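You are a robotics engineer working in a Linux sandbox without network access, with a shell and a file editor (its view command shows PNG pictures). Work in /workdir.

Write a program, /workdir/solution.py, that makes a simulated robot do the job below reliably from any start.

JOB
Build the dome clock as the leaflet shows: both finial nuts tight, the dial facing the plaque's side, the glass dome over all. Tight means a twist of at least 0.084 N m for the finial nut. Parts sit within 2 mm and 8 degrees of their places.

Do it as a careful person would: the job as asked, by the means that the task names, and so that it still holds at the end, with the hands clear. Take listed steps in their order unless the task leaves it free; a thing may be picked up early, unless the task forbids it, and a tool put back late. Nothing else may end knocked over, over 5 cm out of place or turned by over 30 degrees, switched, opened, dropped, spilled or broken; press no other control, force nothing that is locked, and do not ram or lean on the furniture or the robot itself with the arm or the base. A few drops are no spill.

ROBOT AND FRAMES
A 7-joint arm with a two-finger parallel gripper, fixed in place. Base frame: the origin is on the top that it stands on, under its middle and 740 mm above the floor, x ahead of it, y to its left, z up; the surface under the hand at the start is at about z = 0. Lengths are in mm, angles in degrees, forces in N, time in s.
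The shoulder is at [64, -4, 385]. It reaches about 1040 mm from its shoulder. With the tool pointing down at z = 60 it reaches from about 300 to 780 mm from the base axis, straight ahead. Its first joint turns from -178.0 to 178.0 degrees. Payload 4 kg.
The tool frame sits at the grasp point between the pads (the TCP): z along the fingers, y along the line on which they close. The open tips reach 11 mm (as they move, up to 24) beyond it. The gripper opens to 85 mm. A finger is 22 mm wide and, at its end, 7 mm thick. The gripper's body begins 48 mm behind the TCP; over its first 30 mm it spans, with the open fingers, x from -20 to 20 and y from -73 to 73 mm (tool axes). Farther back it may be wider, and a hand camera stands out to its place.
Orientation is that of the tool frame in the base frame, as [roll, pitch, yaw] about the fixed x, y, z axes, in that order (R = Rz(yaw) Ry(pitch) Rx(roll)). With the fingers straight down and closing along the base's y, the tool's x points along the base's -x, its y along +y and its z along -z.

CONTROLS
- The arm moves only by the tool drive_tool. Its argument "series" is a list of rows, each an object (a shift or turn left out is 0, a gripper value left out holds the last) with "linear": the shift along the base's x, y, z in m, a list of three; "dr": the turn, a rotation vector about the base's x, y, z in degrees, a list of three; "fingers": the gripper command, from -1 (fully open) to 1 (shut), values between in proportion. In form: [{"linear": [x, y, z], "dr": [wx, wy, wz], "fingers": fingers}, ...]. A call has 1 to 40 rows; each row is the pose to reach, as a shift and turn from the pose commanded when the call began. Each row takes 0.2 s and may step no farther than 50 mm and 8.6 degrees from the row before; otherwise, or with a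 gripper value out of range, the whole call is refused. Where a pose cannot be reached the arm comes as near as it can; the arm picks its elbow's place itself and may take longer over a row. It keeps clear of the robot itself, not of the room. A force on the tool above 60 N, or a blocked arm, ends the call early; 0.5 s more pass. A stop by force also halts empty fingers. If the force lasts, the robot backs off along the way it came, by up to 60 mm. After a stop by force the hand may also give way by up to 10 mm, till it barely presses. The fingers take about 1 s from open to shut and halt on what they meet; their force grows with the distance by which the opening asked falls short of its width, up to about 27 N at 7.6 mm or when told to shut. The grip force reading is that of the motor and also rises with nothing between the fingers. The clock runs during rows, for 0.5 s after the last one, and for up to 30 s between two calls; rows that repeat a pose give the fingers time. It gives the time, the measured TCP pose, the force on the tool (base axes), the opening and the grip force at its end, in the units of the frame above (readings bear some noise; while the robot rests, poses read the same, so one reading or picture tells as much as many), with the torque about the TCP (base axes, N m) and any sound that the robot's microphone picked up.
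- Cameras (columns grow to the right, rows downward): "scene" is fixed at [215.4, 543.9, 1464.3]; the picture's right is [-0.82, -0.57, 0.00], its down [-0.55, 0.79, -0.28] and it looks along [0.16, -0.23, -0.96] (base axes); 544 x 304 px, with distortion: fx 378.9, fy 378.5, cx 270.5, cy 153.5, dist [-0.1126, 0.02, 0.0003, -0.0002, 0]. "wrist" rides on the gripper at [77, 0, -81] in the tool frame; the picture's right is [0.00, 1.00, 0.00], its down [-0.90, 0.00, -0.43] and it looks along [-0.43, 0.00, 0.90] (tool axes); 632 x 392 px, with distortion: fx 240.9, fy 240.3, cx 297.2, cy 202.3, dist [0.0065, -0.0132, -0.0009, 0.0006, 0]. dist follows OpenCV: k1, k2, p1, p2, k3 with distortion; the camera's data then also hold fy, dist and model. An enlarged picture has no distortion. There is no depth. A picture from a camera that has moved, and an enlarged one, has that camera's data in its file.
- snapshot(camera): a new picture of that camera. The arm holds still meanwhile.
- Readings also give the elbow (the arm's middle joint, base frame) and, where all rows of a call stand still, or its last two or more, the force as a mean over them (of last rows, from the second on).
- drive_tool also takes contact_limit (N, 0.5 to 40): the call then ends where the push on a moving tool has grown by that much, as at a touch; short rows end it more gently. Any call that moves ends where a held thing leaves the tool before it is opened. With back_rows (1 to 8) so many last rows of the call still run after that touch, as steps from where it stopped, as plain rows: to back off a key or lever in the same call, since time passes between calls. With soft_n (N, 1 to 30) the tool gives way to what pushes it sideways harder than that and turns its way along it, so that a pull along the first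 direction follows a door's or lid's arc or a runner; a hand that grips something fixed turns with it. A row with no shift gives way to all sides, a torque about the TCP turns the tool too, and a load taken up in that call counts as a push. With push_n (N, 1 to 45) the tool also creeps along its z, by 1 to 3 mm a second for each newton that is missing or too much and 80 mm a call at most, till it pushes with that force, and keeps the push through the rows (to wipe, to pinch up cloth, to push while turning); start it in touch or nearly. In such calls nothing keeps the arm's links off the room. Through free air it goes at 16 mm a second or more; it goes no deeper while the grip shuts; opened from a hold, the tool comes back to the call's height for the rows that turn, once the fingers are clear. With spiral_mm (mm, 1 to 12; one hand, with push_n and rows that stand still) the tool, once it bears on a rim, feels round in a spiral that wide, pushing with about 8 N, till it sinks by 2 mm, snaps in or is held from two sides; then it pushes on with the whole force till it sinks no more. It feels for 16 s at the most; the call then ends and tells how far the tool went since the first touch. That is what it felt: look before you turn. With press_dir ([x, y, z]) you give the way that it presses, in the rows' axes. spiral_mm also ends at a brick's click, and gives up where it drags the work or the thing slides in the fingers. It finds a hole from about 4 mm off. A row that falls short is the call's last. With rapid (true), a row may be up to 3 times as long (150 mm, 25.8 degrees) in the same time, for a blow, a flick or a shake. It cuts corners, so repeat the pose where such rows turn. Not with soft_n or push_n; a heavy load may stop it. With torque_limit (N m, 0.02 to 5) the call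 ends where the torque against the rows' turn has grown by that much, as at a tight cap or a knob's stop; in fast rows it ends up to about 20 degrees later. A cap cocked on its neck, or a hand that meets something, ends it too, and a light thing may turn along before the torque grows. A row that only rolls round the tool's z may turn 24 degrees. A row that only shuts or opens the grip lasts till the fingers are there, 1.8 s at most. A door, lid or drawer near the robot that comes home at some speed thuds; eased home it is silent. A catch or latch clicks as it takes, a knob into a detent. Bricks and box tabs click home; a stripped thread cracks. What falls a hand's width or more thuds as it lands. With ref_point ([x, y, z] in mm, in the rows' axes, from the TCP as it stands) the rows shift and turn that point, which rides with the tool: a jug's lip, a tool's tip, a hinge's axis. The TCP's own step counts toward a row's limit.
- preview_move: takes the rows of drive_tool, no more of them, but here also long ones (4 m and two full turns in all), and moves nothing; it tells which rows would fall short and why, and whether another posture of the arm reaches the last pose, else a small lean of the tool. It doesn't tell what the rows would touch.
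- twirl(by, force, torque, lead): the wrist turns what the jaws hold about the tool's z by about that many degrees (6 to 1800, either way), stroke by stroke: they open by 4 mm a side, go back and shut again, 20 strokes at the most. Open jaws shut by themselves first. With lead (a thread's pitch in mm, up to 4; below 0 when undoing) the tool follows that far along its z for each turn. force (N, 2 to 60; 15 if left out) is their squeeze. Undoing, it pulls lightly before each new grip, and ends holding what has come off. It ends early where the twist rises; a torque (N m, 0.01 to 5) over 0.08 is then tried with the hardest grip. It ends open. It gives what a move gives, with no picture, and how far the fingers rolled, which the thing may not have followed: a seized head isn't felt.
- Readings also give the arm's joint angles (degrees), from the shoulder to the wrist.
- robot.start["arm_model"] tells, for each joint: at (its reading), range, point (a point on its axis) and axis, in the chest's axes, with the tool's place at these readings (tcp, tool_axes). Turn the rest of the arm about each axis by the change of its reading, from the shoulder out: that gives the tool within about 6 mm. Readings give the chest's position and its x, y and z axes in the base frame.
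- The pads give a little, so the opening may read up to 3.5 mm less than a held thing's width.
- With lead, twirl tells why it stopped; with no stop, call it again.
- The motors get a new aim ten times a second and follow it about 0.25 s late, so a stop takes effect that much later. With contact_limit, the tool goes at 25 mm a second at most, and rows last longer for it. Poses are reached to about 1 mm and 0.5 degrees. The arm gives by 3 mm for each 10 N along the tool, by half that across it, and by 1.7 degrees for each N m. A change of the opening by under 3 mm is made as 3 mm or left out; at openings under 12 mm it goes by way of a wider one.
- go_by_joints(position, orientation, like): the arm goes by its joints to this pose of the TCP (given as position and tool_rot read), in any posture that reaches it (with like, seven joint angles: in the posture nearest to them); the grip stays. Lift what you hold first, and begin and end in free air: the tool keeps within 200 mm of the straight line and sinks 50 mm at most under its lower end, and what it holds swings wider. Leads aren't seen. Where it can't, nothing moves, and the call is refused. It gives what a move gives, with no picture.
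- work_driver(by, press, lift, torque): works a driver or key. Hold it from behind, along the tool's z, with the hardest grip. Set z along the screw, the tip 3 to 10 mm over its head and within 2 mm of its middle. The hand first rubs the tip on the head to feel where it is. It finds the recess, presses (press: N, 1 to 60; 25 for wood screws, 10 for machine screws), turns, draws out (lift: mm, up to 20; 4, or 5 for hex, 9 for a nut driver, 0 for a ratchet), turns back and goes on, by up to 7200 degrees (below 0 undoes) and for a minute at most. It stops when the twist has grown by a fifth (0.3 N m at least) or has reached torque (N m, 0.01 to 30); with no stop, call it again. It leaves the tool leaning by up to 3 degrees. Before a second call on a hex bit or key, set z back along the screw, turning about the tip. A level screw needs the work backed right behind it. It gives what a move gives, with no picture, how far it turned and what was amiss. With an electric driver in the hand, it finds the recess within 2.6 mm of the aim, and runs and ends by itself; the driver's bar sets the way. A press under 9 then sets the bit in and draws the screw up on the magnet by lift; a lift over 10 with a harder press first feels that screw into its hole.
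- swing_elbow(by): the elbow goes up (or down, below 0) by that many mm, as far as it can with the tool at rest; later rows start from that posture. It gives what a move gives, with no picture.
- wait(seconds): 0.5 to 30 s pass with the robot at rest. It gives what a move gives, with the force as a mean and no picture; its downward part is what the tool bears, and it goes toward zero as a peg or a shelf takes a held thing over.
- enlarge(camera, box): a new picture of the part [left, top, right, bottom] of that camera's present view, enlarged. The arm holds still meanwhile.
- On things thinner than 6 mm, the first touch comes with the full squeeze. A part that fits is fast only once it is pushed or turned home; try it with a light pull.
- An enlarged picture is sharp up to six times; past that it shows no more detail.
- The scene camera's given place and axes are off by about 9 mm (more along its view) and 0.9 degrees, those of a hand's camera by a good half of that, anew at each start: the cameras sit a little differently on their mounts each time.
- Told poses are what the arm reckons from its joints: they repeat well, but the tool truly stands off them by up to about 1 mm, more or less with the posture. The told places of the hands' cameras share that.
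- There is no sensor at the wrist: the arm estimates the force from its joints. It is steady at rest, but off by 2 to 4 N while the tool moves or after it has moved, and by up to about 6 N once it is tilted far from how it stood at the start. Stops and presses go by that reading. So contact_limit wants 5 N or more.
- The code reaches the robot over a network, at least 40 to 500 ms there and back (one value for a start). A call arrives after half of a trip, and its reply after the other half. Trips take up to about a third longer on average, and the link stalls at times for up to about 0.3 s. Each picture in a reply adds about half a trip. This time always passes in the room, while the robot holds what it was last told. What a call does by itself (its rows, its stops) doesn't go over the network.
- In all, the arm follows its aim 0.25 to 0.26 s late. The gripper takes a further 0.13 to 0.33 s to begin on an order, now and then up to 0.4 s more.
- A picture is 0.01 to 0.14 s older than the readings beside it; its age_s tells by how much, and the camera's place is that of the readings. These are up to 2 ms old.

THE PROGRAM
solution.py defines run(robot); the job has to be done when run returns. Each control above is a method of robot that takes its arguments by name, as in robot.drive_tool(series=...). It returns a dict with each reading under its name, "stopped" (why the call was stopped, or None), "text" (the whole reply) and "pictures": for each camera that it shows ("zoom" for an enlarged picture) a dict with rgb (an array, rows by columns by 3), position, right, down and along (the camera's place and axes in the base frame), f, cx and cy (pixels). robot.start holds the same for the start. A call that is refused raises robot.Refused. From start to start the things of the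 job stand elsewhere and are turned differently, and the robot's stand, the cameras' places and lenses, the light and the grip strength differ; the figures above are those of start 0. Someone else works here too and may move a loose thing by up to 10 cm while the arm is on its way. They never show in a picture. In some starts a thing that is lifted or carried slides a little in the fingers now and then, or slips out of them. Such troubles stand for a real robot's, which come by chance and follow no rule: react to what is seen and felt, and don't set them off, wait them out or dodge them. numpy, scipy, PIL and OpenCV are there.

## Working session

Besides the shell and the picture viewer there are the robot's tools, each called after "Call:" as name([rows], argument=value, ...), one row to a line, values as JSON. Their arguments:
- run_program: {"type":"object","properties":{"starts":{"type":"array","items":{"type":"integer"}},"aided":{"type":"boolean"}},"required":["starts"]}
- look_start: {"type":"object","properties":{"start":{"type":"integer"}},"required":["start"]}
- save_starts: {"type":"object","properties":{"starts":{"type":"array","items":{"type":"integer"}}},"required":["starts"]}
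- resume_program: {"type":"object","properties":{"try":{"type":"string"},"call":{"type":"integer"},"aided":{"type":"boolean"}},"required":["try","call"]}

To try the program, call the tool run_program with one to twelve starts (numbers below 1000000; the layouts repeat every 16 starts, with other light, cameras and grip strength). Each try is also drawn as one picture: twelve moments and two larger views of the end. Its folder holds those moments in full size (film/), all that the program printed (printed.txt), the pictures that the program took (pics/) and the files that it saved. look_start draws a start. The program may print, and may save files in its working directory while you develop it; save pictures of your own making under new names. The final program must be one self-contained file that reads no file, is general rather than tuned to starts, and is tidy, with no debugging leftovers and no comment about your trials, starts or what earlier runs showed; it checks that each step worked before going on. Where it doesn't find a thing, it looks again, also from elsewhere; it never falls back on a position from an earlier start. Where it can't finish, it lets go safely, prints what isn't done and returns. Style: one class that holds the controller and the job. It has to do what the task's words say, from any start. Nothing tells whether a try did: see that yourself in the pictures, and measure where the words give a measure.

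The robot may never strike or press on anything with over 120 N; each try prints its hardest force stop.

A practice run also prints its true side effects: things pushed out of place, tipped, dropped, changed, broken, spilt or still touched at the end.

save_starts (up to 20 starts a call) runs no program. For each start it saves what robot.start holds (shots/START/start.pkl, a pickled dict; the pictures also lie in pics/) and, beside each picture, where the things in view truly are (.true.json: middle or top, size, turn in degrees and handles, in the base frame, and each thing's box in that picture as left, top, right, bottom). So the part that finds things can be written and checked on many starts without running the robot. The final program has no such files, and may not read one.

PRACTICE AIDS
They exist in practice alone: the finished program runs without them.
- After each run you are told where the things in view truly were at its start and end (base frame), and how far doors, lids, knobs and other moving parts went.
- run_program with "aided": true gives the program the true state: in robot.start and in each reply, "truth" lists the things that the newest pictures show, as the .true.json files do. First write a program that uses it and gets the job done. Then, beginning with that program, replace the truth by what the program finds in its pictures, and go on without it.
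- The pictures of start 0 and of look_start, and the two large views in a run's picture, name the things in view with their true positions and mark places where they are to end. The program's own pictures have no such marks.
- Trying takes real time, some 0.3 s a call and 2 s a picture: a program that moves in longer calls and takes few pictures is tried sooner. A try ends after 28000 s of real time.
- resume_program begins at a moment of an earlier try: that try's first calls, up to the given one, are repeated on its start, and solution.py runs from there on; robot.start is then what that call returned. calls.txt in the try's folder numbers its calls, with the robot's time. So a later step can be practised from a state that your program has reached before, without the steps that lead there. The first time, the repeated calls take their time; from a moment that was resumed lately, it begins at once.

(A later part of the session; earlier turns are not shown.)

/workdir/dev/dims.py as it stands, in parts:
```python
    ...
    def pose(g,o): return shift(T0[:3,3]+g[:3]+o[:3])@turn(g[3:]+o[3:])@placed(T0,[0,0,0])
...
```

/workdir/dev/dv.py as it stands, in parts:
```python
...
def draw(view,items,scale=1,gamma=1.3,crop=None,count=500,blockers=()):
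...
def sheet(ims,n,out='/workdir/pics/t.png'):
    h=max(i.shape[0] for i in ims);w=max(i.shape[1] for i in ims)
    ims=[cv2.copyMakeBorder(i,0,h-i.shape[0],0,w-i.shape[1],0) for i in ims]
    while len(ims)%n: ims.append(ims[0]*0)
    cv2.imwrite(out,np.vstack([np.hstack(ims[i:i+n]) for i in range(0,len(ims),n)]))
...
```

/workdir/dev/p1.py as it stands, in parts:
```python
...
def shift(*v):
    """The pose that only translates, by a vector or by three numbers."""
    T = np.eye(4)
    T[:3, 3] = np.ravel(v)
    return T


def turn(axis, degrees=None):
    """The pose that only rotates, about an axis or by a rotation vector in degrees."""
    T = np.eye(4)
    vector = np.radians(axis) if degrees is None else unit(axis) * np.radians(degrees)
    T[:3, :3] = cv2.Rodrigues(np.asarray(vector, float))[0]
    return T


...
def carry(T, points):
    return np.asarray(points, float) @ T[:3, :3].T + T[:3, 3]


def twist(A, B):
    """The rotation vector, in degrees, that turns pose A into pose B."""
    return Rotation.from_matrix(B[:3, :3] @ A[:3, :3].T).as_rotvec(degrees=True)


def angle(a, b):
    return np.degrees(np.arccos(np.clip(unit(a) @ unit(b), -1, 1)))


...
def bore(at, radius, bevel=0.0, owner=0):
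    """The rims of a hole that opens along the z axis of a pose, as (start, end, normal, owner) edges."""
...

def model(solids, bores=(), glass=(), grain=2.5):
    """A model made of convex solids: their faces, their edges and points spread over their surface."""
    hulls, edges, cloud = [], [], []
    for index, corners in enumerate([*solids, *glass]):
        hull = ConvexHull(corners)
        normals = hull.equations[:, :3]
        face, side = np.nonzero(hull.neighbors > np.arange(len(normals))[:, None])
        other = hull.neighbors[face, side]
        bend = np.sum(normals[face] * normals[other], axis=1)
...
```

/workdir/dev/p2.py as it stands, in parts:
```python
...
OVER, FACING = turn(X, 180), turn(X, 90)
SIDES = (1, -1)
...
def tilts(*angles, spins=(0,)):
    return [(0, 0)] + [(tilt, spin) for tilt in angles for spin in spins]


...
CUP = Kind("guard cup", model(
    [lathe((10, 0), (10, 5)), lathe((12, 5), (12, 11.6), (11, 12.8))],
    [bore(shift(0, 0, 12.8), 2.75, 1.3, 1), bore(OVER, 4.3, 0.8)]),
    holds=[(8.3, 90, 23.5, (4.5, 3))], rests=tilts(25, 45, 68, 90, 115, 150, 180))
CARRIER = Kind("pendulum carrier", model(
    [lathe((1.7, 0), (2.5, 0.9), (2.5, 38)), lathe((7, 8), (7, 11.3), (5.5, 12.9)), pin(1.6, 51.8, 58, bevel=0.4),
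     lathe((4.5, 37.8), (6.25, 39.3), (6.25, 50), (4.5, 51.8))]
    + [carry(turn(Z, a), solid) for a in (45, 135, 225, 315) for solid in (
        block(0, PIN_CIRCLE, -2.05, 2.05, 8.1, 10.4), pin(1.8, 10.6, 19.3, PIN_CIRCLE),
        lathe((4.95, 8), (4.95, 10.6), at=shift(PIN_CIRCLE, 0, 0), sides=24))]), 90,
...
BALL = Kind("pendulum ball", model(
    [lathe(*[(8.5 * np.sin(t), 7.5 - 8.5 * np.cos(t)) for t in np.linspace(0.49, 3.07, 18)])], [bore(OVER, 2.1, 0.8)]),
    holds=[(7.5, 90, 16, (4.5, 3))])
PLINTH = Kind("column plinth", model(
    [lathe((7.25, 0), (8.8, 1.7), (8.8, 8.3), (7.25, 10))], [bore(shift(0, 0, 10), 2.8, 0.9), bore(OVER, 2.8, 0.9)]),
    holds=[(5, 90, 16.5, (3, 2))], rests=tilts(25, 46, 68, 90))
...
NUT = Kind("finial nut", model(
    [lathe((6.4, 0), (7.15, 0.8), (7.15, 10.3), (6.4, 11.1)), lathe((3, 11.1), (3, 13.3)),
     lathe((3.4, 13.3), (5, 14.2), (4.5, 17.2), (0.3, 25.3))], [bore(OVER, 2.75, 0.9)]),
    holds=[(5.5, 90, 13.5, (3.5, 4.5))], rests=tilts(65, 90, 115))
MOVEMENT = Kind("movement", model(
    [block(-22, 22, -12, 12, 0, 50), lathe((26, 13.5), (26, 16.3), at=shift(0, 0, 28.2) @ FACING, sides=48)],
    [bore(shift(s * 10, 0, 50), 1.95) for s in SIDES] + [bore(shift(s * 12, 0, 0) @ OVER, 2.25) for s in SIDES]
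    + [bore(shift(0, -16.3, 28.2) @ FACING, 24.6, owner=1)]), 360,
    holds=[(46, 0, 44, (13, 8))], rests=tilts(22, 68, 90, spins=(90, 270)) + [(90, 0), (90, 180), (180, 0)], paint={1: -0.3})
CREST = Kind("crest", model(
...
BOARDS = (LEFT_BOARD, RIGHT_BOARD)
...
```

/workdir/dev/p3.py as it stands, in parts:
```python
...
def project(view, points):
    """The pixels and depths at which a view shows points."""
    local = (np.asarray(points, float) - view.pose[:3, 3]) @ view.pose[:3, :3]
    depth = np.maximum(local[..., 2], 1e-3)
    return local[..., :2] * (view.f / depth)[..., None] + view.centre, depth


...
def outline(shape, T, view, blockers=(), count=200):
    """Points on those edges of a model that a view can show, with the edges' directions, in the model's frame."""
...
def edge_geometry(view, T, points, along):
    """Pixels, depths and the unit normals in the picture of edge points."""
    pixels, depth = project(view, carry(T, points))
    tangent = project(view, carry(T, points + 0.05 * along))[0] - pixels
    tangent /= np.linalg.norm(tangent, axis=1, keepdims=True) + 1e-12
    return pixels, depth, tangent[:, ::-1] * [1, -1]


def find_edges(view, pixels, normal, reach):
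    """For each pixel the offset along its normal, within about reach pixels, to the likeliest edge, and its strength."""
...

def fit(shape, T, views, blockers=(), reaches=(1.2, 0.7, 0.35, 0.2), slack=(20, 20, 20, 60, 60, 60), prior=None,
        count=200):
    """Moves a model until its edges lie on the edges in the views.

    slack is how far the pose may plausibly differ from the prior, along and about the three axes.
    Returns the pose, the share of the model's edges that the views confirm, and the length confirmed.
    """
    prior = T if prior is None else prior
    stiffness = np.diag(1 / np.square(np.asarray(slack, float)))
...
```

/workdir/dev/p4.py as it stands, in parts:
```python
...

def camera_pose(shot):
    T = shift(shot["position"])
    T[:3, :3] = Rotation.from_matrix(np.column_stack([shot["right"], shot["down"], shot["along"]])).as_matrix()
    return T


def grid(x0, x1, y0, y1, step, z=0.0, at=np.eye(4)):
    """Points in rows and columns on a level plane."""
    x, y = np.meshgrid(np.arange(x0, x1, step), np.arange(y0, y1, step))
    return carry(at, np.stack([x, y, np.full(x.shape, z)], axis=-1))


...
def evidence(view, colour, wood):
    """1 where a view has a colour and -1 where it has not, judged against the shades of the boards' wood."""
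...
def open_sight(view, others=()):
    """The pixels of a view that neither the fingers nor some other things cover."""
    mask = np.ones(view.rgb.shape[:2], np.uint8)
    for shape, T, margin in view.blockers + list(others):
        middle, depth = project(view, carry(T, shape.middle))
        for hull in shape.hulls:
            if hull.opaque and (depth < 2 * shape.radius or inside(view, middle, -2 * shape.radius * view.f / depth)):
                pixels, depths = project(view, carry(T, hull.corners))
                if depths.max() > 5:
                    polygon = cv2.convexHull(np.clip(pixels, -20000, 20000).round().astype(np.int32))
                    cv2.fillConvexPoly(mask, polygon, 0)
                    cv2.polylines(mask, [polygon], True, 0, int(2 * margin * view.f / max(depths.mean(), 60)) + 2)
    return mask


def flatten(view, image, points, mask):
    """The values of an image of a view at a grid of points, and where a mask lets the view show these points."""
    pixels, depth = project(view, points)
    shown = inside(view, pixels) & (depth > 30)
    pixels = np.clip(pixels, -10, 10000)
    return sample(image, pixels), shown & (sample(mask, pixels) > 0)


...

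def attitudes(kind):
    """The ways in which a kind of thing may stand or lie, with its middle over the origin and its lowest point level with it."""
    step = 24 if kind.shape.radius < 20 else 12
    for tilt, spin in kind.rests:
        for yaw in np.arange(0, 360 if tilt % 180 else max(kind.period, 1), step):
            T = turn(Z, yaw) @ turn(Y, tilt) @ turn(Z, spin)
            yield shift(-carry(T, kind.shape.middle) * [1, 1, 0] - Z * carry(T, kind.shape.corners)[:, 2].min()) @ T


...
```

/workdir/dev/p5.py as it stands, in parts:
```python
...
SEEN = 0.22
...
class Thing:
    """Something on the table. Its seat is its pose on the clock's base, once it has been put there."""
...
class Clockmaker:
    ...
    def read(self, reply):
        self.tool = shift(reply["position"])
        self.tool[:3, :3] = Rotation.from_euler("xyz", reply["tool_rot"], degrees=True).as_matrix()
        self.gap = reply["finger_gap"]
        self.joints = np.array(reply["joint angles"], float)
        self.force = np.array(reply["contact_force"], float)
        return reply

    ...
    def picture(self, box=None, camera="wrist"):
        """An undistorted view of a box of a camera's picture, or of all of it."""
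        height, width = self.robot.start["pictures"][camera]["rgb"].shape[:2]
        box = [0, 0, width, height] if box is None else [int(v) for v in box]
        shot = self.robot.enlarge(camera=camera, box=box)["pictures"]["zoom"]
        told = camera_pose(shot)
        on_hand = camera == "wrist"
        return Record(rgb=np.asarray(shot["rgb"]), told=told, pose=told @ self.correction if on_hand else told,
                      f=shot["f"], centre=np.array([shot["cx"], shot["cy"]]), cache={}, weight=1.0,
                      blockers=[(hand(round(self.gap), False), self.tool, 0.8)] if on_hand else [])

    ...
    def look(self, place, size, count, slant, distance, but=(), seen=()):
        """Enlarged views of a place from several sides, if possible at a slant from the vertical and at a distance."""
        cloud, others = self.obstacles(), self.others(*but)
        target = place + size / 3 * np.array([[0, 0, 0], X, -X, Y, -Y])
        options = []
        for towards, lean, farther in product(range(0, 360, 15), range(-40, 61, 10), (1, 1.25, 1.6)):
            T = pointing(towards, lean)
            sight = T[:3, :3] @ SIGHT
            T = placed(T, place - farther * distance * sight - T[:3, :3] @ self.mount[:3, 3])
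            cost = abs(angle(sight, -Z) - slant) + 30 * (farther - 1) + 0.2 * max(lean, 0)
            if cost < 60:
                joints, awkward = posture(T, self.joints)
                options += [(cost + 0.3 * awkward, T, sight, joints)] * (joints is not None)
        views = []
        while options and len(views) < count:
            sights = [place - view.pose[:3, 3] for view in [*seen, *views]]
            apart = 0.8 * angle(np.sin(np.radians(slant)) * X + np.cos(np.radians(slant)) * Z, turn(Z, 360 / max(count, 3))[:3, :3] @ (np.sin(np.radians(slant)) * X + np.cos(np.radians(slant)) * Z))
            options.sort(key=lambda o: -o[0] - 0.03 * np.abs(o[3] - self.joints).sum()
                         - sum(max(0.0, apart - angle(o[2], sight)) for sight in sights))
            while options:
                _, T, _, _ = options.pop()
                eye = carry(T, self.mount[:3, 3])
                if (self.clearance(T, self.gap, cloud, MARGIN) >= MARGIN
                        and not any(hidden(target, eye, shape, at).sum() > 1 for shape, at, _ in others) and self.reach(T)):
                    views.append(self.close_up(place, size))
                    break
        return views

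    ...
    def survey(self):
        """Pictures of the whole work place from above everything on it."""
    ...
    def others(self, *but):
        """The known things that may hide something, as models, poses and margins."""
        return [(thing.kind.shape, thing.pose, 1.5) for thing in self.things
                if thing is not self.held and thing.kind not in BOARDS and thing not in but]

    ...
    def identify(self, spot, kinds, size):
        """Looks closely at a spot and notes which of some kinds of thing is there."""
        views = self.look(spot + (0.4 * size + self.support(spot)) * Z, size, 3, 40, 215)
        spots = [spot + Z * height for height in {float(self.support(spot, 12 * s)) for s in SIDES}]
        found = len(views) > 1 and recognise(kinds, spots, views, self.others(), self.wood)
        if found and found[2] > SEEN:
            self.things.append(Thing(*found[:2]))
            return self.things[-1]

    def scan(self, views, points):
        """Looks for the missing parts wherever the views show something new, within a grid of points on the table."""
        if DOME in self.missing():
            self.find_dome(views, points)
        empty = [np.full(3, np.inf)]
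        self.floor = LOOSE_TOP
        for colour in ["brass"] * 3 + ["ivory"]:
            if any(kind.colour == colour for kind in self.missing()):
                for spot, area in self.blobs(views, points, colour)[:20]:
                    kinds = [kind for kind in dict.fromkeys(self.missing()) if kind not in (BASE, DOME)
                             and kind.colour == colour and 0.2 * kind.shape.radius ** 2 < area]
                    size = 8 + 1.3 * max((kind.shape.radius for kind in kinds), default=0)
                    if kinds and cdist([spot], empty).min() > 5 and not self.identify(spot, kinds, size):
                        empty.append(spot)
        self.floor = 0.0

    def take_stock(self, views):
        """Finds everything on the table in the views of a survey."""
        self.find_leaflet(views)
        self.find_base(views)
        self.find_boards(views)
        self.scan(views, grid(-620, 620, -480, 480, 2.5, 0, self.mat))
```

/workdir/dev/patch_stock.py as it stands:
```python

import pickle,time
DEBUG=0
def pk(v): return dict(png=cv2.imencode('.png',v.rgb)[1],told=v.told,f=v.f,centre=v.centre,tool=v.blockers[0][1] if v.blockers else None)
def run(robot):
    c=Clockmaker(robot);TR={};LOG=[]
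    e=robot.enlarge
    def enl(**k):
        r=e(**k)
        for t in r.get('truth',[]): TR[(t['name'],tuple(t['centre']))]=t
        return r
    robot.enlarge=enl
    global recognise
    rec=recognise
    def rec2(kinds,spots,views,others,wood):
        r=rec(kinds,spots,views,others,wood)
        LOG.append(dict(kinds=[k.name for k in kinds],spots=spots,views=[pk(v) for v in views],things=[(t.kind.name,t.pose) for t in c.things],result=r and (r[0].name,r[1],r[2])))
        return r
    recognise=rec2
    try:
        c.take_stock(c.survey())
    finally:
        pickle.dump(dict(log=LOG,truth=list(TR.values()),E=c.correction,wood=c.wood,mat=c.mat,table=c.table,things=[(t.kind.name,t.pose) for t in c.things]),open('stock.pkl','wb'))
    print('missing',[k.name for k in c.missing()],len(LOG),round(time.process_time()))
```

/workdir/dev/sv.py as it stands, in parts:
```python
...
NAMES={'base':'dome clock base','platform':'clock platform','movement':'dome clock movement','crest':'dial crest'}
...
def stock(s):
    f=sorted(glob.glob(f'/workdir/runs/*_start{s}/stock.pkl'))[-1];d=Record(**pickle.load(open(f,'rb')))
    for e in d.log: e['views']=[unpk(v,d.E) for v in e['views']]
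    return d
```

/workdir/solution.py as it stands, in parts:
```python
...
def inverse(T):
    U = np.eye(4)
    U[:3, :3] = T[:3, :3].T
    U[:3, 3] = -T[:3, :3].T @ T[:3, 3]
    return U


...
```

View /workdir/pics/t.png

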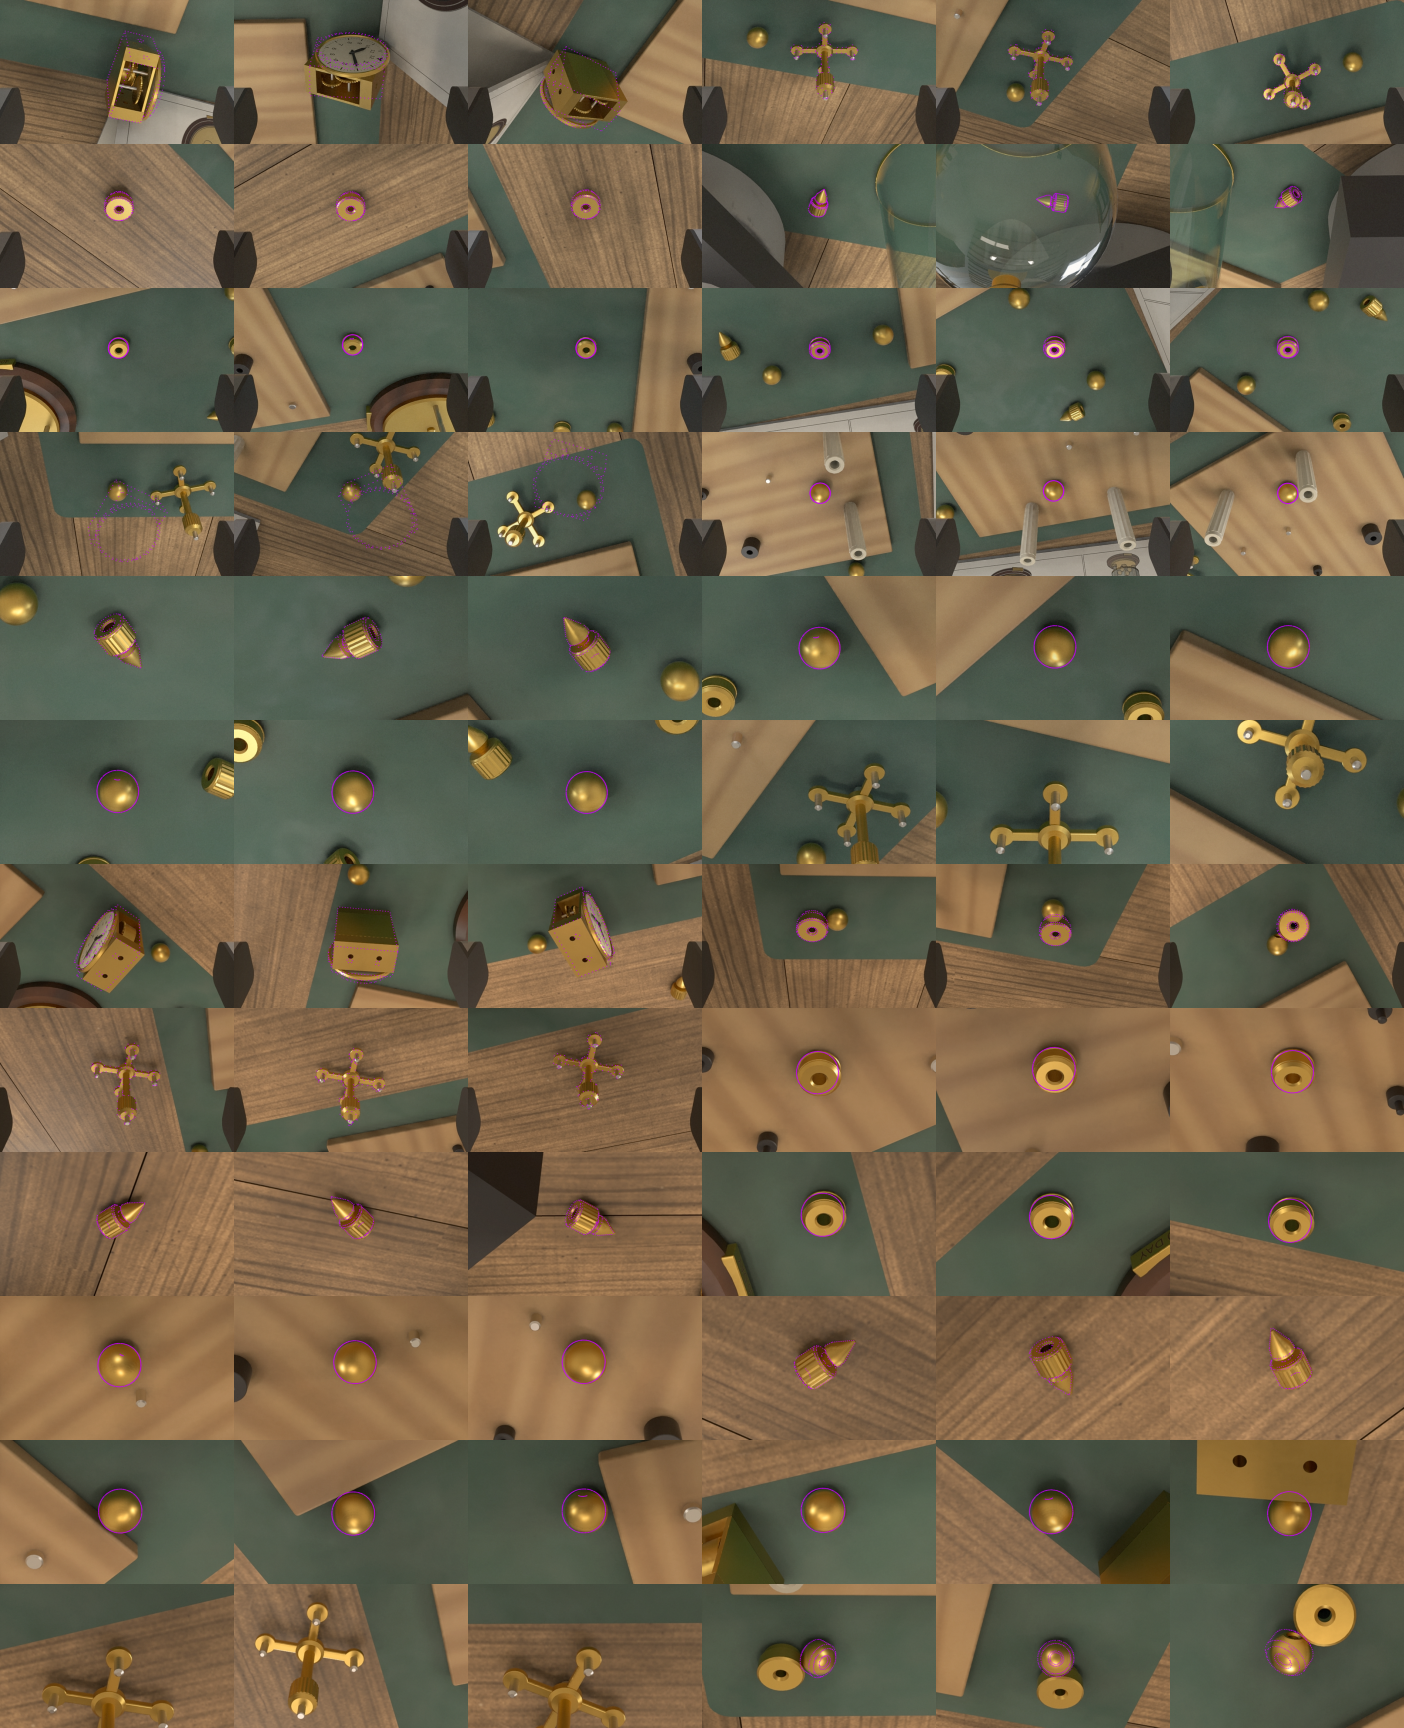

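```bash
cd /workdir && python3 - <<'EOF'
s=open('dev/p3.py').read()
a=s.index("def fit(")
s=s[:a]+'''def fit(shape, T, views, others=(), reaches=(1.2, 0.7, 0.35, 0.2), slack=(20, 20, 20, 60, 60, 60), prior=None, count=200):
    """Moves a model until its edges lie on the edges in the views, each of which may be a little out of place.

    slack is how far the pose may plausibly differ from the prior, along and about the three axes.
    Returns the pose, the share of the model's edges that the views confirm, and the length confirmed.
    """
    prior = T if prior is None else prior
    stiffness = np.diag(1 / np.square(np.asarray(slack, float)))
    firmness = np.eye(3) / (0.25 if len(views) > 1 else 0.001) ** 2
    offsets = np.zeros((len(views), 3))
    for reach in reaches:
        edges = []
        for view, offset in zip(views, offsets):
            points, along, spacing = outline(shape, T, view, others, count)
            if len(points) >= 6:
                pixels, depth, normal = edge_geometry(view, shift(offset) @ T, points, along)
                grain = depth.mean() / view.f
                away, strength = find_edges(view, pixels, normal, max(reach / grain, 1.0))
                edges.append(Record(view=view, offset=offset, points=points, targets=pixels + normal * away[:, None],
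                                    normal=normal, strength=strength, grain=grain, spacing=spacing))
        if not edges:
            return T, 0.0, 0.0
        for narrowing in (1.0, 0.7, 0.5, 0.4):
            middle = carry(T, shape.middle)
            hessian = stiffness.copy()
            gradient = stiffness @ np.r_[carry(prior, shape.middle) - middle, twist(T, prior)]
            for e in edges:
                world = carry(T, e.points)
                pixels, depth = project(e.view, world + e.offset)
                miss = np.sum((e.targets - pixels) * e.normal, axis=1) * depth / e.view.f
                slant = np.sum(e.normal * (pixels - e.view.centre), axis=1) / e.view.f
                push = np.column_stack([e.normal, -slant]) @ e.view.pose[:3, :3].T
                jacobian = np.hstack([push, np.radians(np.cross(world - middle, push))])
                width = max(reach * narrowing, 0.5 * e.grain)
                weight = e.strength / (1 + (miss / width) ** 2) ** 2 * 40 / count / (0.08 + 0.3 * e.grain) ** 2
                e.hessian = jacobian.T @ (jacobian * weight[:, None])
                e.gradient = jacobian.T @ ((miss + push @ e.offset) * weight)
                e.give = np.linalg.inv(e.hessian[:3, :3] + firmness)
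                e.hits = np.sum(e.strength * np.exp(-0.5 * (miss / (0.07 + 0.5 * e.grain)) ** 2))
                hessian += e.hessian - e.hessian[:, :3] @ e.give @ e.hessian[:3]
                gradient += e.gradient - e.hessian[:, :3] @ e.give @ e.gradient[:3]
            step = np.linalg.solve(hessian, gradient)
            T = shift(middle + step[:3]) @ turn(step[3:]) @ shift(-middle) @ T
            for e in edges:
                e.offset[:] = e.give @ (e.gradient - e.hessian @ step)[:3]
    share = sum(e.hits for e in edges) / sum(len(e.points) for e in edges)
    return T, share, sum(e.hits * e.spacing for e in edges) / len(views)

'''
open('dev/p3.py','w').write(s)
s=open('dev/p4.py').read()
a=s.index("def attitudes(")
s=s[:a]+'''def attitudes(kind, tilt, spin):
    """A kind of thing at a tilt in all headings, with its middle over the origin and its lowest point level with it."""
    for yaw in np.arange(0, 360 if tilt % 180 else max(kind.period, 1), 24 if kind.shape.radius < 20 else 12):
        T = turn(Z, yaw) @ turn(Y, tilt) @ turn(Z, spin)
        yield shift(-carry(T, kind.shape.middle) * [1, 1, 0] - Z * carry(T, kind.shape.corners)[:, 2].min()) @ T


def silhouettes(kind, spot, views, masks, wood):
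    """The poses near a spot on its support in which a kind of thing would explain most of its colour, with that area."""
    size, step, height = 96, kind.shape.radius / 22, spot[2] + 7
    points = grid(*np.array([-size, size - 1] * 2) * step / 2, step, 7, shift(spot))
    maps = scipy.fft.rfft2([np.multiply(*flatten(view, evidence(view, kind.colour, wood), points, mask))
                            for view, mask in zip(views, masks)])
    moves = np.stack(np.meshgrid(*[np.fft.fftfreq(size, 1 / size) * step] * 2), axis=-1)
    too_far = np.linalg.norm(moves, axis=-1) > 6 + 0.55 * kind.shape.radius

    def match(T):
        stencils = np.zeros((len(views), size, size), np.float32)
        hulls = [(carry(T, hull.corners), kind.paint.get(i, 1)) for i, hull in enumerate(kind.shape.hulls)]
        for stencil, view in zip(stencils, views):
            eye = view.pose[:3, 3]
            for corners, paint in sorted(hulls, key=lambda hull: -np.linalg.norm(hull[0].mean(axis=0) - eye)):
                flat = eye + (corners - eye) * ((height - eye[2]) / (corners[:, 2:] - eye[2]))
                polygon = cv2.convexHull(((flat - points[0, 0])[:, :2] * 8 / step).astype(np.int32))
                cv2.fillConvexPoly(stencil, polygon, paint, shift=3)
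        areas = scipy.fft.irfft2(np.sum(maps * scipy.fft.rfft2(stencils).conj(), axis=0)) * step ** 2 / len(views)
        best = np.unravel_index(np.where(too_far, -np.inf, areas).argmax(), areas.shape)
        return areas[best], shift(*moves[best], 0) @ T

    found = []
    for rest in kind.rests:
        matches = [match(shift(spot) @ T) for T in attitudes(kind, *rest)]
        areas = np.array([area for area, _ in matches])
        peaks = np.nonzero((areas >= np.roll(areas, 1)) & (areas >= np.roll(areas, -1)))[0]
        found += [matches[i] for i in peaks[np.argsort(-areas[peaks])[:2]]]
    return found


def recognise(kinds, spots, views, others, wood):
    """Which of some kinds of thing is near one of the spots, as (kind, pose, share of its edges seen), or None."""
    masks = [open_sight(view, others) for view in views]
    guesses = [(area, kind, T) for kind in kinds for spot in spots
               for area, T in silhouettes(kind, spot, views, masks, wood)]
    most = max(area for area, _, _ in guesses)

    def judge(area, kind, T, reaches, count):
        T, share, length = fit(kind.shape, T, views, others, reaches, (6, 6, 3, 20, 20, 20), count=count)
        if DEBUG and count>100: print('     ',kind.name,round(area),round(share,2),round(length),round(angle(T[:3,2],Z)))
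        return length * (1 - CHANCE / max(share, 0.01)), area, kind, T, share

    rough = [judge(area, kind, T, np.array([1, 0.6, 0.35]) * (1 + kind.shape.radius / 12), 80)
             for area, kind, T in guesses if area > max(0.7 * most, 30)]
    rough.sort(key=lambda result: -result[0])
    fine = [judge(*result[1:4], (1.2, 0.7, 0.4, 0.3), 200) for result in rough[:6]]
    return max(fine, key=lambda result: result[0])[2:] if fine else None
'''
s=s.replace('def camera_pose(','CHANCE = 0.12\n\n\ndef camera_pose(')
open('dev/p4.py','w').write(s)
s=open('dev/p2.py').read()
s=s.replace("rests=tilts(22, 68, 90, spins=(90, 270)) + [(90, 0), (90, 180), (180, 0)]","rests=tilts(22, 68, 88, 110, spins=(0, 90, 180, 270)) + [(180, 0)]")
open('dev/p2.py','w').write(s)
s=open('dev/p5.py').read()
s=s.replace("0.2 * kind.shape.radius ** 2 < area","0.33 * kind.shape.radius ** 2 < area").replace(", cache={}, weight=1.0,",", cache={},")
open('dev/p5.py','w').write(s)
EOF
cat > dev/t18.py <<'EOF'
exec(open('/workdir/dev/sv.py').read())
DEBUG=int(os.environ.get('D',0))
KS=[CUP,CARRIER,BALL,PLINTH,NUT,MOVEMENT]
for s in map(int,sys.argv[1:]):
    d=stock(s);done=set();t0=time.time();out=[]
    for e in d.log:
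        t=min(d.truth,key=lambda t:np.linalg.norm(np.array(t['centre'][:2])-e['spots'][0][:2]))
        if np.linalg.norm(np.array(t['centre'][:2])-e['spots'][0][:2])>30: t=dict(name='finial nut',tilt=90,centre=e['spots'][0]+7*Z)
        if tuple(t['centre']) in done: continue
        done.add(tuple(t['centre']))
        big=t['name'] in('dome clock movement','pendulum carrier')
        oth=[(KN[n].shape,T,1.5) for n,T in e['things'] if KN[n] not in BOARDS]
        if DEBUG: print(t['name'],t['tilt'])
        r=recognise([k for k in KS if big or k.shape.radius<20],e['spots'],e['views'],oth,d.wood)
        ok=r and NAMES.get(r[0].name,r[0].name)==t['name'] and (r[0] is BALL or abs(angle(r[1][:3,2],Z)-t['tilt'])<4) and np.linalg.norm(carry(r[1],r[0].shape.middle)-t['centre'])<3
        out.append(f"{r[0].name[-5:]}{r[2]:.2f}" if ok else f"**{t['name']} {t['tilt']} -> {r and (r[0].name,round(float(r[2]),2),round(angle(r[1][:3,2],Z)),carry(r[1],r[0].shape.middle)-t['centre'])}**")
    print(s,round(time.time()-t0),*out)
EOF
export OMP_NUM_THREADS=1; (D=1 python3 dev/t18.py 33 > /tmp/a.txt 2>&1 & D=1 python3 dev/t18.py 36 > /tmp/b.txt 2>&1; wait; cat /tmp/a.txt /tmp/b.txt | awk '/^      /{k=$0; sub(/^ +/,"",k); sub(/pendulum |column |finial |guard /,"",k); printf " | %s", k; next}{printf "\n%s", $0}')
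```

```text
dome clock movement 68 | movement 2031 0.31 125 112 | movement 1655 0.17 68 108 | movement 1948 0.15 64 25 | movement 1839 0.26 108 82 | movement 1805 0.22 86 173 | movement 1973 0.18 79 65
pendulum carrier 0 | carrier 601 0.62 327 0
guard cup 0 | cup 524 0.65 147 0 | cup 483 0.29 65 165 | cup 474 0.4 87 7 | cup 457 0.29 67 172 | cup 484 0.27 61 160 | cup 475 0.26 52 23
finial nut 90 | nut 179 0.48 71 90 | plinth 150 0.33 43 42 | nut 128 0.44 65 90 | plinth 140 0.29 40 24 | ball 133 0.28 16 39
column plinth 0 | plinth 290 0.66 101 1 | plinth 244 0.38 58 20 | plinth 246 0.32 45 27 | ball 254 0.62 34 21 | plinth 222 0.32 47 40 | plinth 214 0.29 40 95
column plinth 0 | plinth 277 0.65 105 1 | plinth 239 0.61 97 2 | plinth 239 0.32 48 24 | plinth 220 0.31 44 32 | plinth 219 0.31 44 36 | ball 247 0.61 33 20
pendulum ball 0 | ball 232 0.73 39 12 | plinth 195 0.24 36 41 | plinth 195 0.19 27 45 | plinth 210 0.22 32 2 | plinth 190 0.23 34 3 | nut 191 0.22 36 114
pendulum ball 0 | ball 241 0.68 34 14 | plinth 210 0.21 29 32 | plinth 195 0.19 25 66 | nut 200 0.25 30 12 | plinth 210 0.21 30 40 | plinth 207 0.22 29 48
finial nut 90 | nut 268 0.6 95 90 | plinth 207 0.24 37 1 | plinth 213 0.29 35 49 | nut 235 0.25 38 105 | plinth 223 0.24 36 23 | plinth 198 0.29 38 68
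pendulum ball 0 | ball 236 0.71 38 7 | nut 194 0.21 27 11 | nut 169 0.15 25 123 | plinth 193 0.15 20 67 | plinth 204 0.17 24 38 | plinth 206 0.15 20 85
pendulum ball 0 | ball 160 0.67 37 33 | nut 134 0.22 28 18 | plinth 132 0.15 21 66 | plinth 138 0.18 24 63 | nut 114 0.21 32 97 | nut 114 0.2 30 86
33 7 **dome clock movement 68 -> ('movement', 0.31, 112, array([-2.24,  4.06, -1.41]))** rrier0.62 d cup0.65 l nut0.48 linth0.66 linth0.65  ball0.73  ball0.68 l nut0.60  ball0.71  ball0.67
dome clock movement 0 | movement 1924 0.37 155 0 | movement 2672 0.32 143 3 | movement 2534 0.27 116 92 | movement 2669 0.27 112 177 | movement 2498 0.32 143 87 | movement 2435 0.22 97 70
guard cup 0 | cup 539 0.57 117 0 | cup 493 0.49 100 0 | cup 489 0.25 57 178 | cup 503 0.24 48 20 | cup 467 0.22 41 43 | cup 419 0.19 37 125
pendulum carrier 0 | carrier 684 0.6 316 0
column plinth 0 | plinth 295 0.62 95 1 | plinth 250 0.21 31 32 | nut 243 0.23 28 5 | plinth 224 0.21 29 51 | plinth 251 0.27 39 20 | ball 255 0.38 21 12
finial nut 90 | nut 290 0.49 66 90 | plinth 254 0.26 35 28 | plinth 228 0.25 33 7 | plinth 236 0.22 29 90 | plinth 237 0.25 32 90 | nut 231 0.22 28 71
column plinth 0 | plinth 275 0.65 104 0 | plinth 246 0.32 47 21 | plinth 247 0.33 48 20 | plinth 224 0.24 35 36 | plinth 206 0.27 36 64 | ball 250 0.42 23 8
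pendulum ball 0 | ball 250 0.6 32 1 | nut 190 0.14 23 118 | nut 181 0.14 23 126 | nut 204 0.17 21 6 | plinth 226 0.15 22 27 | plinth 223 0.15 22 29
finial nut 90 | nut 260 0.51 76 90 | nut 242 0.5 74 90 | plinth 206 0.25 32 68 | plinth 216 0.24 31 95 | plinth 215 0.21 29 46 | plinth 209 0.2 30 18
pendulum ball 0 | ball 233 0.71 39 39 | plinth 208 0.16 24 22 | nut 168 0.17 29 114 | plinth 204 0.2 28 35 | plinth 183 0.19 30 7 | plinth 206 0.18 28 16
pendulum ball 0 | ball 233 0.65 32 13 | plinth 211 0.19 26 19 | nut 193 0.15 23 126 | plinth 199 0.17 22 69 | nut 204 0.16 19 8 | plinth 196 0.19 30 5
pendulum ball 100 | ball 193 0.67 32 15 | plinth 182 0.19 26 41 | nut 182 0.2 26 66 | plinth 181 0.19 24 47 | nut 184 0.21 25 97 | plinth 175 0.18 25 11
36 7 **dome clock movement 0 -> ('movement', 0.37, 0, array([2.49, 3.98, 0.47]))** d cup0.57 rrier0.60 linth0.62 **finial nut 90 -> ('finial nut', 0.49, 90, array([3.68, 0.8 , 0.13]))** linth0.65  ball0.60 l nut0.51  ball0.71  ball0.65  ball0.67
```

```bash
cd /workdir && cat > dev/t19.py <<'EOF'
exec(open('/workdir/dev/sv.py').read())
ims=[]
for s in (33,36):
    d=stock(s);e=d.log[0];oth=[(KN[n].shape,T,1.5) for n,T in e['things'] if KN[n] not in BOARDS]
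    masks=[open_sight(v,oth) for v in e['views']]
    f=sorted(silhouettes(MOVEMENT,e['spots'][0],e['views'],masks,d.wood),key=lambda x:-x[0])
    T,sh,ln=fit(MOVEMENT.shape,f[0][1],e['views'],oth,(4,2.5,1.5,1,.5,.3));print(f[0][0],sh,angle(T[:3,2],Z))
    ims+=[draw(v,[(MOVEMENT.shape,T)],2,crop=(460,460),count=250) for v in e['views']]
sheet(ims,3)
EOF
python3 dev/t19.py
```

```text
2030.8535930864127 0.31460758528325267 111.73511459917734
2672.3677952044504 0.30617307111270725 3.139526161396963
```

View /workdir/pics/t.png

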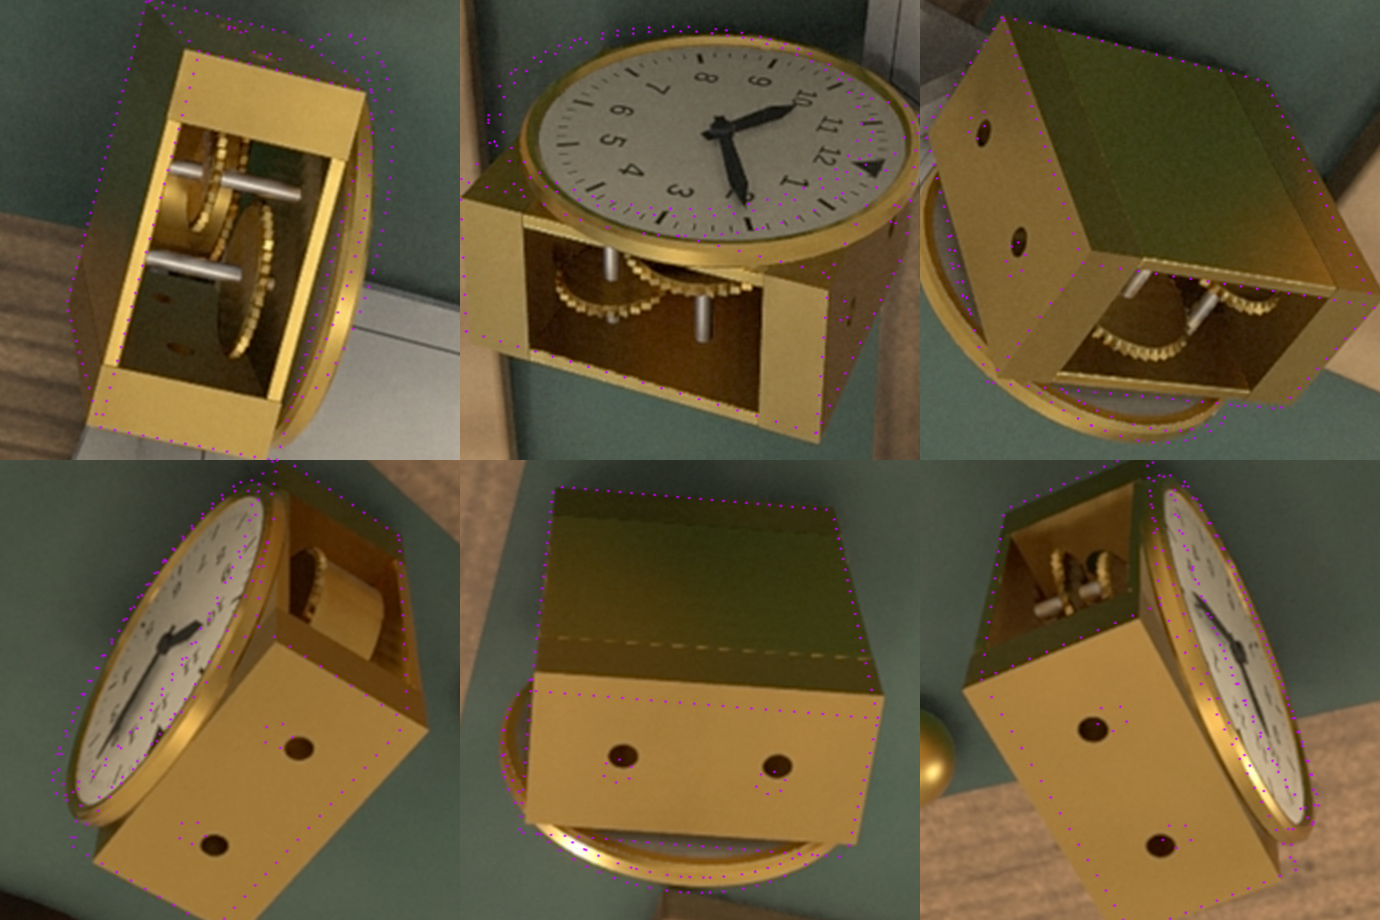

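```bash
cd /workdir && python3 - <<'EOF'
s=open('dev/p1.py').read()
s=s.replace('''def model(solids''','''def window(at, x, y):
    """The rim of a rectangular opening, given by half its sides, as edges like those of a bore."""
    corners = carry(at, [(x, y, 0), (-x, y, 0), (-x, -y, 0), (x, -y, 0)])
    return [(corners, np.roll(corners, 1, axis=0), np.tile(at[:3, 2], (4, 1)), 0)]


def model(solids''')
open('dev/p1.py','w').write(s)
s=open('dev/p2.py').read()
s=s.replace('''    + [bore(shift(0, -16.3, 28.2) @ FACING, 24.6, owner=1)]), 360,''','''    + [window(shift(s * 22, 0, 26) @ turn(Y, s * 90), 16, 10.4) for s in SIDES]
    + [bore(shift(0, -16.3, 28.2) @ FACING, 24.6, owner=1)]), 360,''')
open('dev/p2.py','w').write(s)
s=open('dev/p4.py').read()
s=s.replace('''        T, share, length = fit(kind.shape, T, views, others, reaches, (6, 6, 3, 20, 20, 20), count=count)''','''        slack = (6, 6, 0.2, 0.1, 0.1, 20) if abs(T[2, 2]) > 0.9998 else (6, 6, 3, 20, 20, 20)
        T, share, length = fit(kind.shape, T, views, others, reaches, slack, count=count)''')
open('dev/p4.py','w').write(s)
EOF
export OMP_NUM_THREADS=1; (D=1 python3 dev/t18.py 33 > /tmp/a.txt 2>&1 & D=1 python3 dev/t18.py 36 > /tmp/b.txt 2>&1; wait; cat /tmp/a.txt /tmp/b.txt | awk '/^      /{k=$0; sub(/^ +/,"",k); sub(/pendulum |column |finial |guard /,"",k); printf " | %s", k; next}{printf "\n%s", $0}' | grep -E "movement|^3")
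```

```text
dome clock movement 68 | movement 2031 0.31 155 112 | movement 1839 0.25 129 82 | movement 1733 0.17 84 93 | movement 1973 0.23 119 68 | movement 1948 0.14 71 26 | movement 1789 0.17 78 0
33 7 **dome clock movement 68 -> ('movement', 0.31, 112, array([-2.41,  3.91, -1.02]))** rrier0.62 d cup0.65 l nut0.48 linth0.65 linth0.66  ball0.63  ball0.69 l nut0.60  ball0.65  ball0.61
dome clock movement 0 | movement 2672 0.48 234 0 | movement 1924 0.36 168 0 | movement 2404 0.21 110 107 | movement 2534 0.23 121 92 | movement 2408 0.19 99 13 | movement 2355 0.2 104 19
36 8 ement0.48 d cup0.57 rrier0.60 linth0.62 **finial nut 90 -> ('finial nut', 0.49, 90, array([3.68, 0.8 , 0.13]))** linth0.64  ball0.60 l nut0.51  ball0.71  ball0.63  ball0.67
```

```bash
cd /workdir && python3 - <<'EOF'
s=open('dev/p4.py').read()
a=s.index("def recognise(")
s=s[:a]+'''def recognise(kinds, spots, views, others, wood):
    """Which of some kinds of thing is near one of the spots, as (kind, pose, share of its edges seen), or None."""
    masks = [open_sight(view, others) for view in views]
    guesses = [(area, kind, T) for kind in kinds for spot in spots
               for area, T in silhouettes(kind, spot, views, masks, wood)]
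    most = max(area for area, _, _ in guesses)
    dice = np.random.default_rng(0)

    def judge(kind, T):
        slack = (6, 6, 0.2, 0.1, 0.1, 20) if abs(T[2, 2]) > 0.9998 else (6, 6, 3, 20, 20, 20)
        T, share, length = fit(kind.shape, T, views, others, np.geomspace(1 + kind.shape.radius / 12, 0.3, 5), slack, count=120)
        return Record(merit=length * (1 - CHANCE / max(share, 0.01)), kind=kind, pose=T, share=share)

    def shaken(result):
        middle = carry(result.pose, result.kind.shape.middle)
        jolt = shift(middle + dice.normal(0, result.kind.shape.radius / 20, 3)) @ turn(dice.normal(0, 7, 3)) @ shift(-middle)
        return max(result, judge(result.kind, jolt @ result.pose), key=lambda r: r.merit)

    results = [judge(kind, T) for area, kind, T in guesses if area > max(0.7 * most, 30)]
    for _ in range(12):
        results = sorted(results, key=lambda r: -r.merit)[:6]
        if DEBUG: print('     ',*[f'{r.kind.name[-5:]} {r.share:.2f} {r.merit:.0f} {angle(r.pose[:3,2],Z):.0f} |' for r in results[:4]])
        if not results or results[0].share > 0.42:
            break
        results = [shaken(result) for result in results]
    return max(results, key=lambda r: r.merit, default=None)
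'''
open('dev/p4.py','w').write(s)
s=open('dev/p5.py').read()
s=s.replace('''        if found and found[2] > SEEN:
            self.things.append(Thing(*found[:2]))''','''        if found and found.share > SEEN:
            self.things.append(Thing(found.kind, found.pose))''')
open('dev/p5.py','w').write(s)
s=open('dev/t18.py').read()
s=s.replace("e['views'],oth,d.wood)\n","e['views'],oth,d.wood);r=r and (r.kind,r.pose,r.share)\n").replace("-t['centre'])<3","-t['centre'])<(5 if r[0] is NUT else 3)")
open('dev/t18.py','w').write(s)
s=open('dev/patch_stock.py').read()
s=s.replace("(r[0].name,r[1],r[2])","(r.kind.name,r.pose,r.share)")
open('dev/patch_stock.py','w').write(s)
EOF
export OMP_NUM_THREADS=1; (D=1 python3 dev/t18.py 33 > /tmp/a.txt 2>&1 & D=0 python3 dev/t18.py 36 > /tmp/b.txt 2>&1; wait; head -12 /tmp/a.txt; tail -qn1 /tmp/a.txt /tmp/b.txt)
```

```text
dome clock movement 68
      ement 0.28 80 110 | ement 0.25 63 83 | ement 0.21 50 67 | ement 0.18 29 93 |
      ement 0.45 166 112 | ement 0.35 117 68 | ement 0.32 101 65 | ement 0.22 45 91 |
pendulum carrier 0
      rrier 0.60 259 0 |
guard cup 0
      d cup 0.65 121 0 | d cup 0.36 51 9 | d cup 0.36 51 10 | d cup 0.28 36 154 |
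finial nut 90
      l nut 0.50 55 90 | linth 0.34 28 42 | l nut 0.27 20 101 | linth 0.26 19 23 |
column plinth 0
      linth 0.65 82 0 | linth 0.39 40 20 | linth 0.33 30 24 |  ball 0.65 28 0 |
column plinth 0
33 7 **dome clock movement 68 -> ('movement', 0.45, 112, array([-2.99,  3.51, -0.96]))** rrier0.60 d cup0.65 l nut0.50 linth0.65 linth0.65  ball0.68  ball0.69 l nut0.62  ball0.69  ball0.69
36 8 ement0.48 d cup0.57 rrier0.61 linth0.62 l nut0.53 linth0.66  ball0.58 l nut0.51  ball0.71  ball0.62  ball0.68
```

```bash
cd /workdir && python3 - <<'EOF'
s=open('dev/p4.py').read()
a=s.index("    def shaken(result):")
s=s[:a]+'''    def varied(result, change):
        middle = shift(result.kind.shape.hulls[0].middle)
        return max(result, judge(result.kind, result.pose @ middle @ change @ inverse(middle)), key=lambda r: r.merit)

    results = [judge(kind, T) for area, kind, T in guesses if area > max(0.7 * most, 30)]
    for _ in range(6 if results else 0):
        results = sorted(results, key=lambda r: -r.merit)[:6]
        if DEBUG: print('     ',*[f'{r.kind.name[-5:]} {r.share:.2f} {r.merit:.0f} {angle(r.pose[:3,2],Z):.0f} |' for r in results[:4]])
        if results[0].share > 0.55:
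            break
        for axis in (X, Y, Z):
            results[0] = varied(results[0], turn(axis, 180))
        results = [varied(r, shift(dice.normal(0, r.kind.shape.radius / 20, 3)) @ turn(dice.normal(0, 7, 3))) for r in results]
    return max(results, key=lambda r: r.merit, default=None)
'''
open('dev/p4.py','w').write(s)
EOF
export OMP_NUM_THREADS=1; (D=1 python3 dev/t18.py 33 > /tmp/a.txt 2>&1 & D=0 python3 dev/t18.py 36 > /tmp/b.txt 2>&1; wait; head -8 /tmp/a.txt; tail -qn1 /tmp/a.txt /tmp/b.txt); cat dev/p[1-5].py dev/patch_stock.py > solution.py
```

```text
dome clock movement 68
      ement 0.28 80 110 | ement 0.25 63 83 | ement 0.21 50 67 | ement 0.18 29 93 |
      ement 0.54 220 68 | ement 0.37 127 68 | ement 0.25 63 83 | ement 0.22 47 110 |
      ement 0.54 220 68 | ement 0.37 127 68 | ement 0.25 63 83 | ement 0.22 47 110 |
      ement 0.55 221 68 | ement 0.54 220 68 | ement 0.25 63 83 | ement 0.22 47 110 |
      ement 0.55 221 68 | ement 0.54 220 68 | ement 0.25 63 83 | ement 0.24 61 81 |
      ement 0.55 221 68 | ement 0.54 220 68 | ement 0.45 167 112 | ement 0.24 64 69 |
pendulum carrier 0
33 11 ement0.55 rrier0.60 d cup0.65 l nut0.50 linth0.65 linth0.65  ball0.68  ball0.69 l nut0.62  ball0.69  ball0.69
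36 14 ement0.54 d cup0.57 rrier0.61 linth0.62 l nut0.53 linth0.66  ball0.58 l nut0.53  ball0.71  ball0.62  ball0.68
```

```bash
cd /workdir && python3 - <<'EOF'
s=open('dev/p4.py').read()
s=s.replace('''            if hull.opaque and (depth''','''            if hull.opaque and margin > 0 and (depth''')
s=s.replace('''"""The pixels of a view that neither the fingers nor some other things cover."""''','''"""The pixels of a view that neither the fingers nor those of some other things that have a margin cover."""''')
open('dev/p4.py','w').write(s)
s=open('dev/p5.py').read()
s=s.replace('''        return [(thing.kind.shape, thing.pose, 1.5) for thing in self.things
                if thing is not self.held and thing.kind not in BOARDS and thing not in but]''','''        return [(thing.kind.shape, thing.pose, -0.5 if thing.kind in BOARDS else 1.0) for thing in self.things
                if thing is not self.held and thing not in but]''')
a=s.index("            apart = 0.8");b=s.index("            options.sort(")
s=s[:a]+s[b:]
s=s.replace('''        views = []
        while options and len(views) < count:''','''        views, apart = [], 1.6 * slant * np.sin(np.pi / max(count, 3))
        while options and len(views) < count:''')
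open('dev/p5.py','w').write(s)
s=open('dev/patch_stock.py').read()
s=s.replace("        c.take_stock(c.survey())\n","""        c.take_stock(c.survey())
        for t in c.things:
            if t.kind is BALL:
                m=carry(t.pose,[0,0,7.5]);BL.append(dict(centre=m,views=[pk(v) for v in c.look(m,12,5,72,135,but=(t,))]))
""").replace("LOG=[]","LOG=[];BL=[]").replace("dict(log=LOG,","dict(log=LOG,balls=BL,")
open('dev/patch_stock.py','w').write(s)
EOF
sed -i "s/    for e in d.log: e/    for e in d.log+getattr(d,'balls',[]): e/" dev/sv.py
cat dev/p[1-5].py dev/patch_stock.py > solution.py
```

```text
(no output)
```

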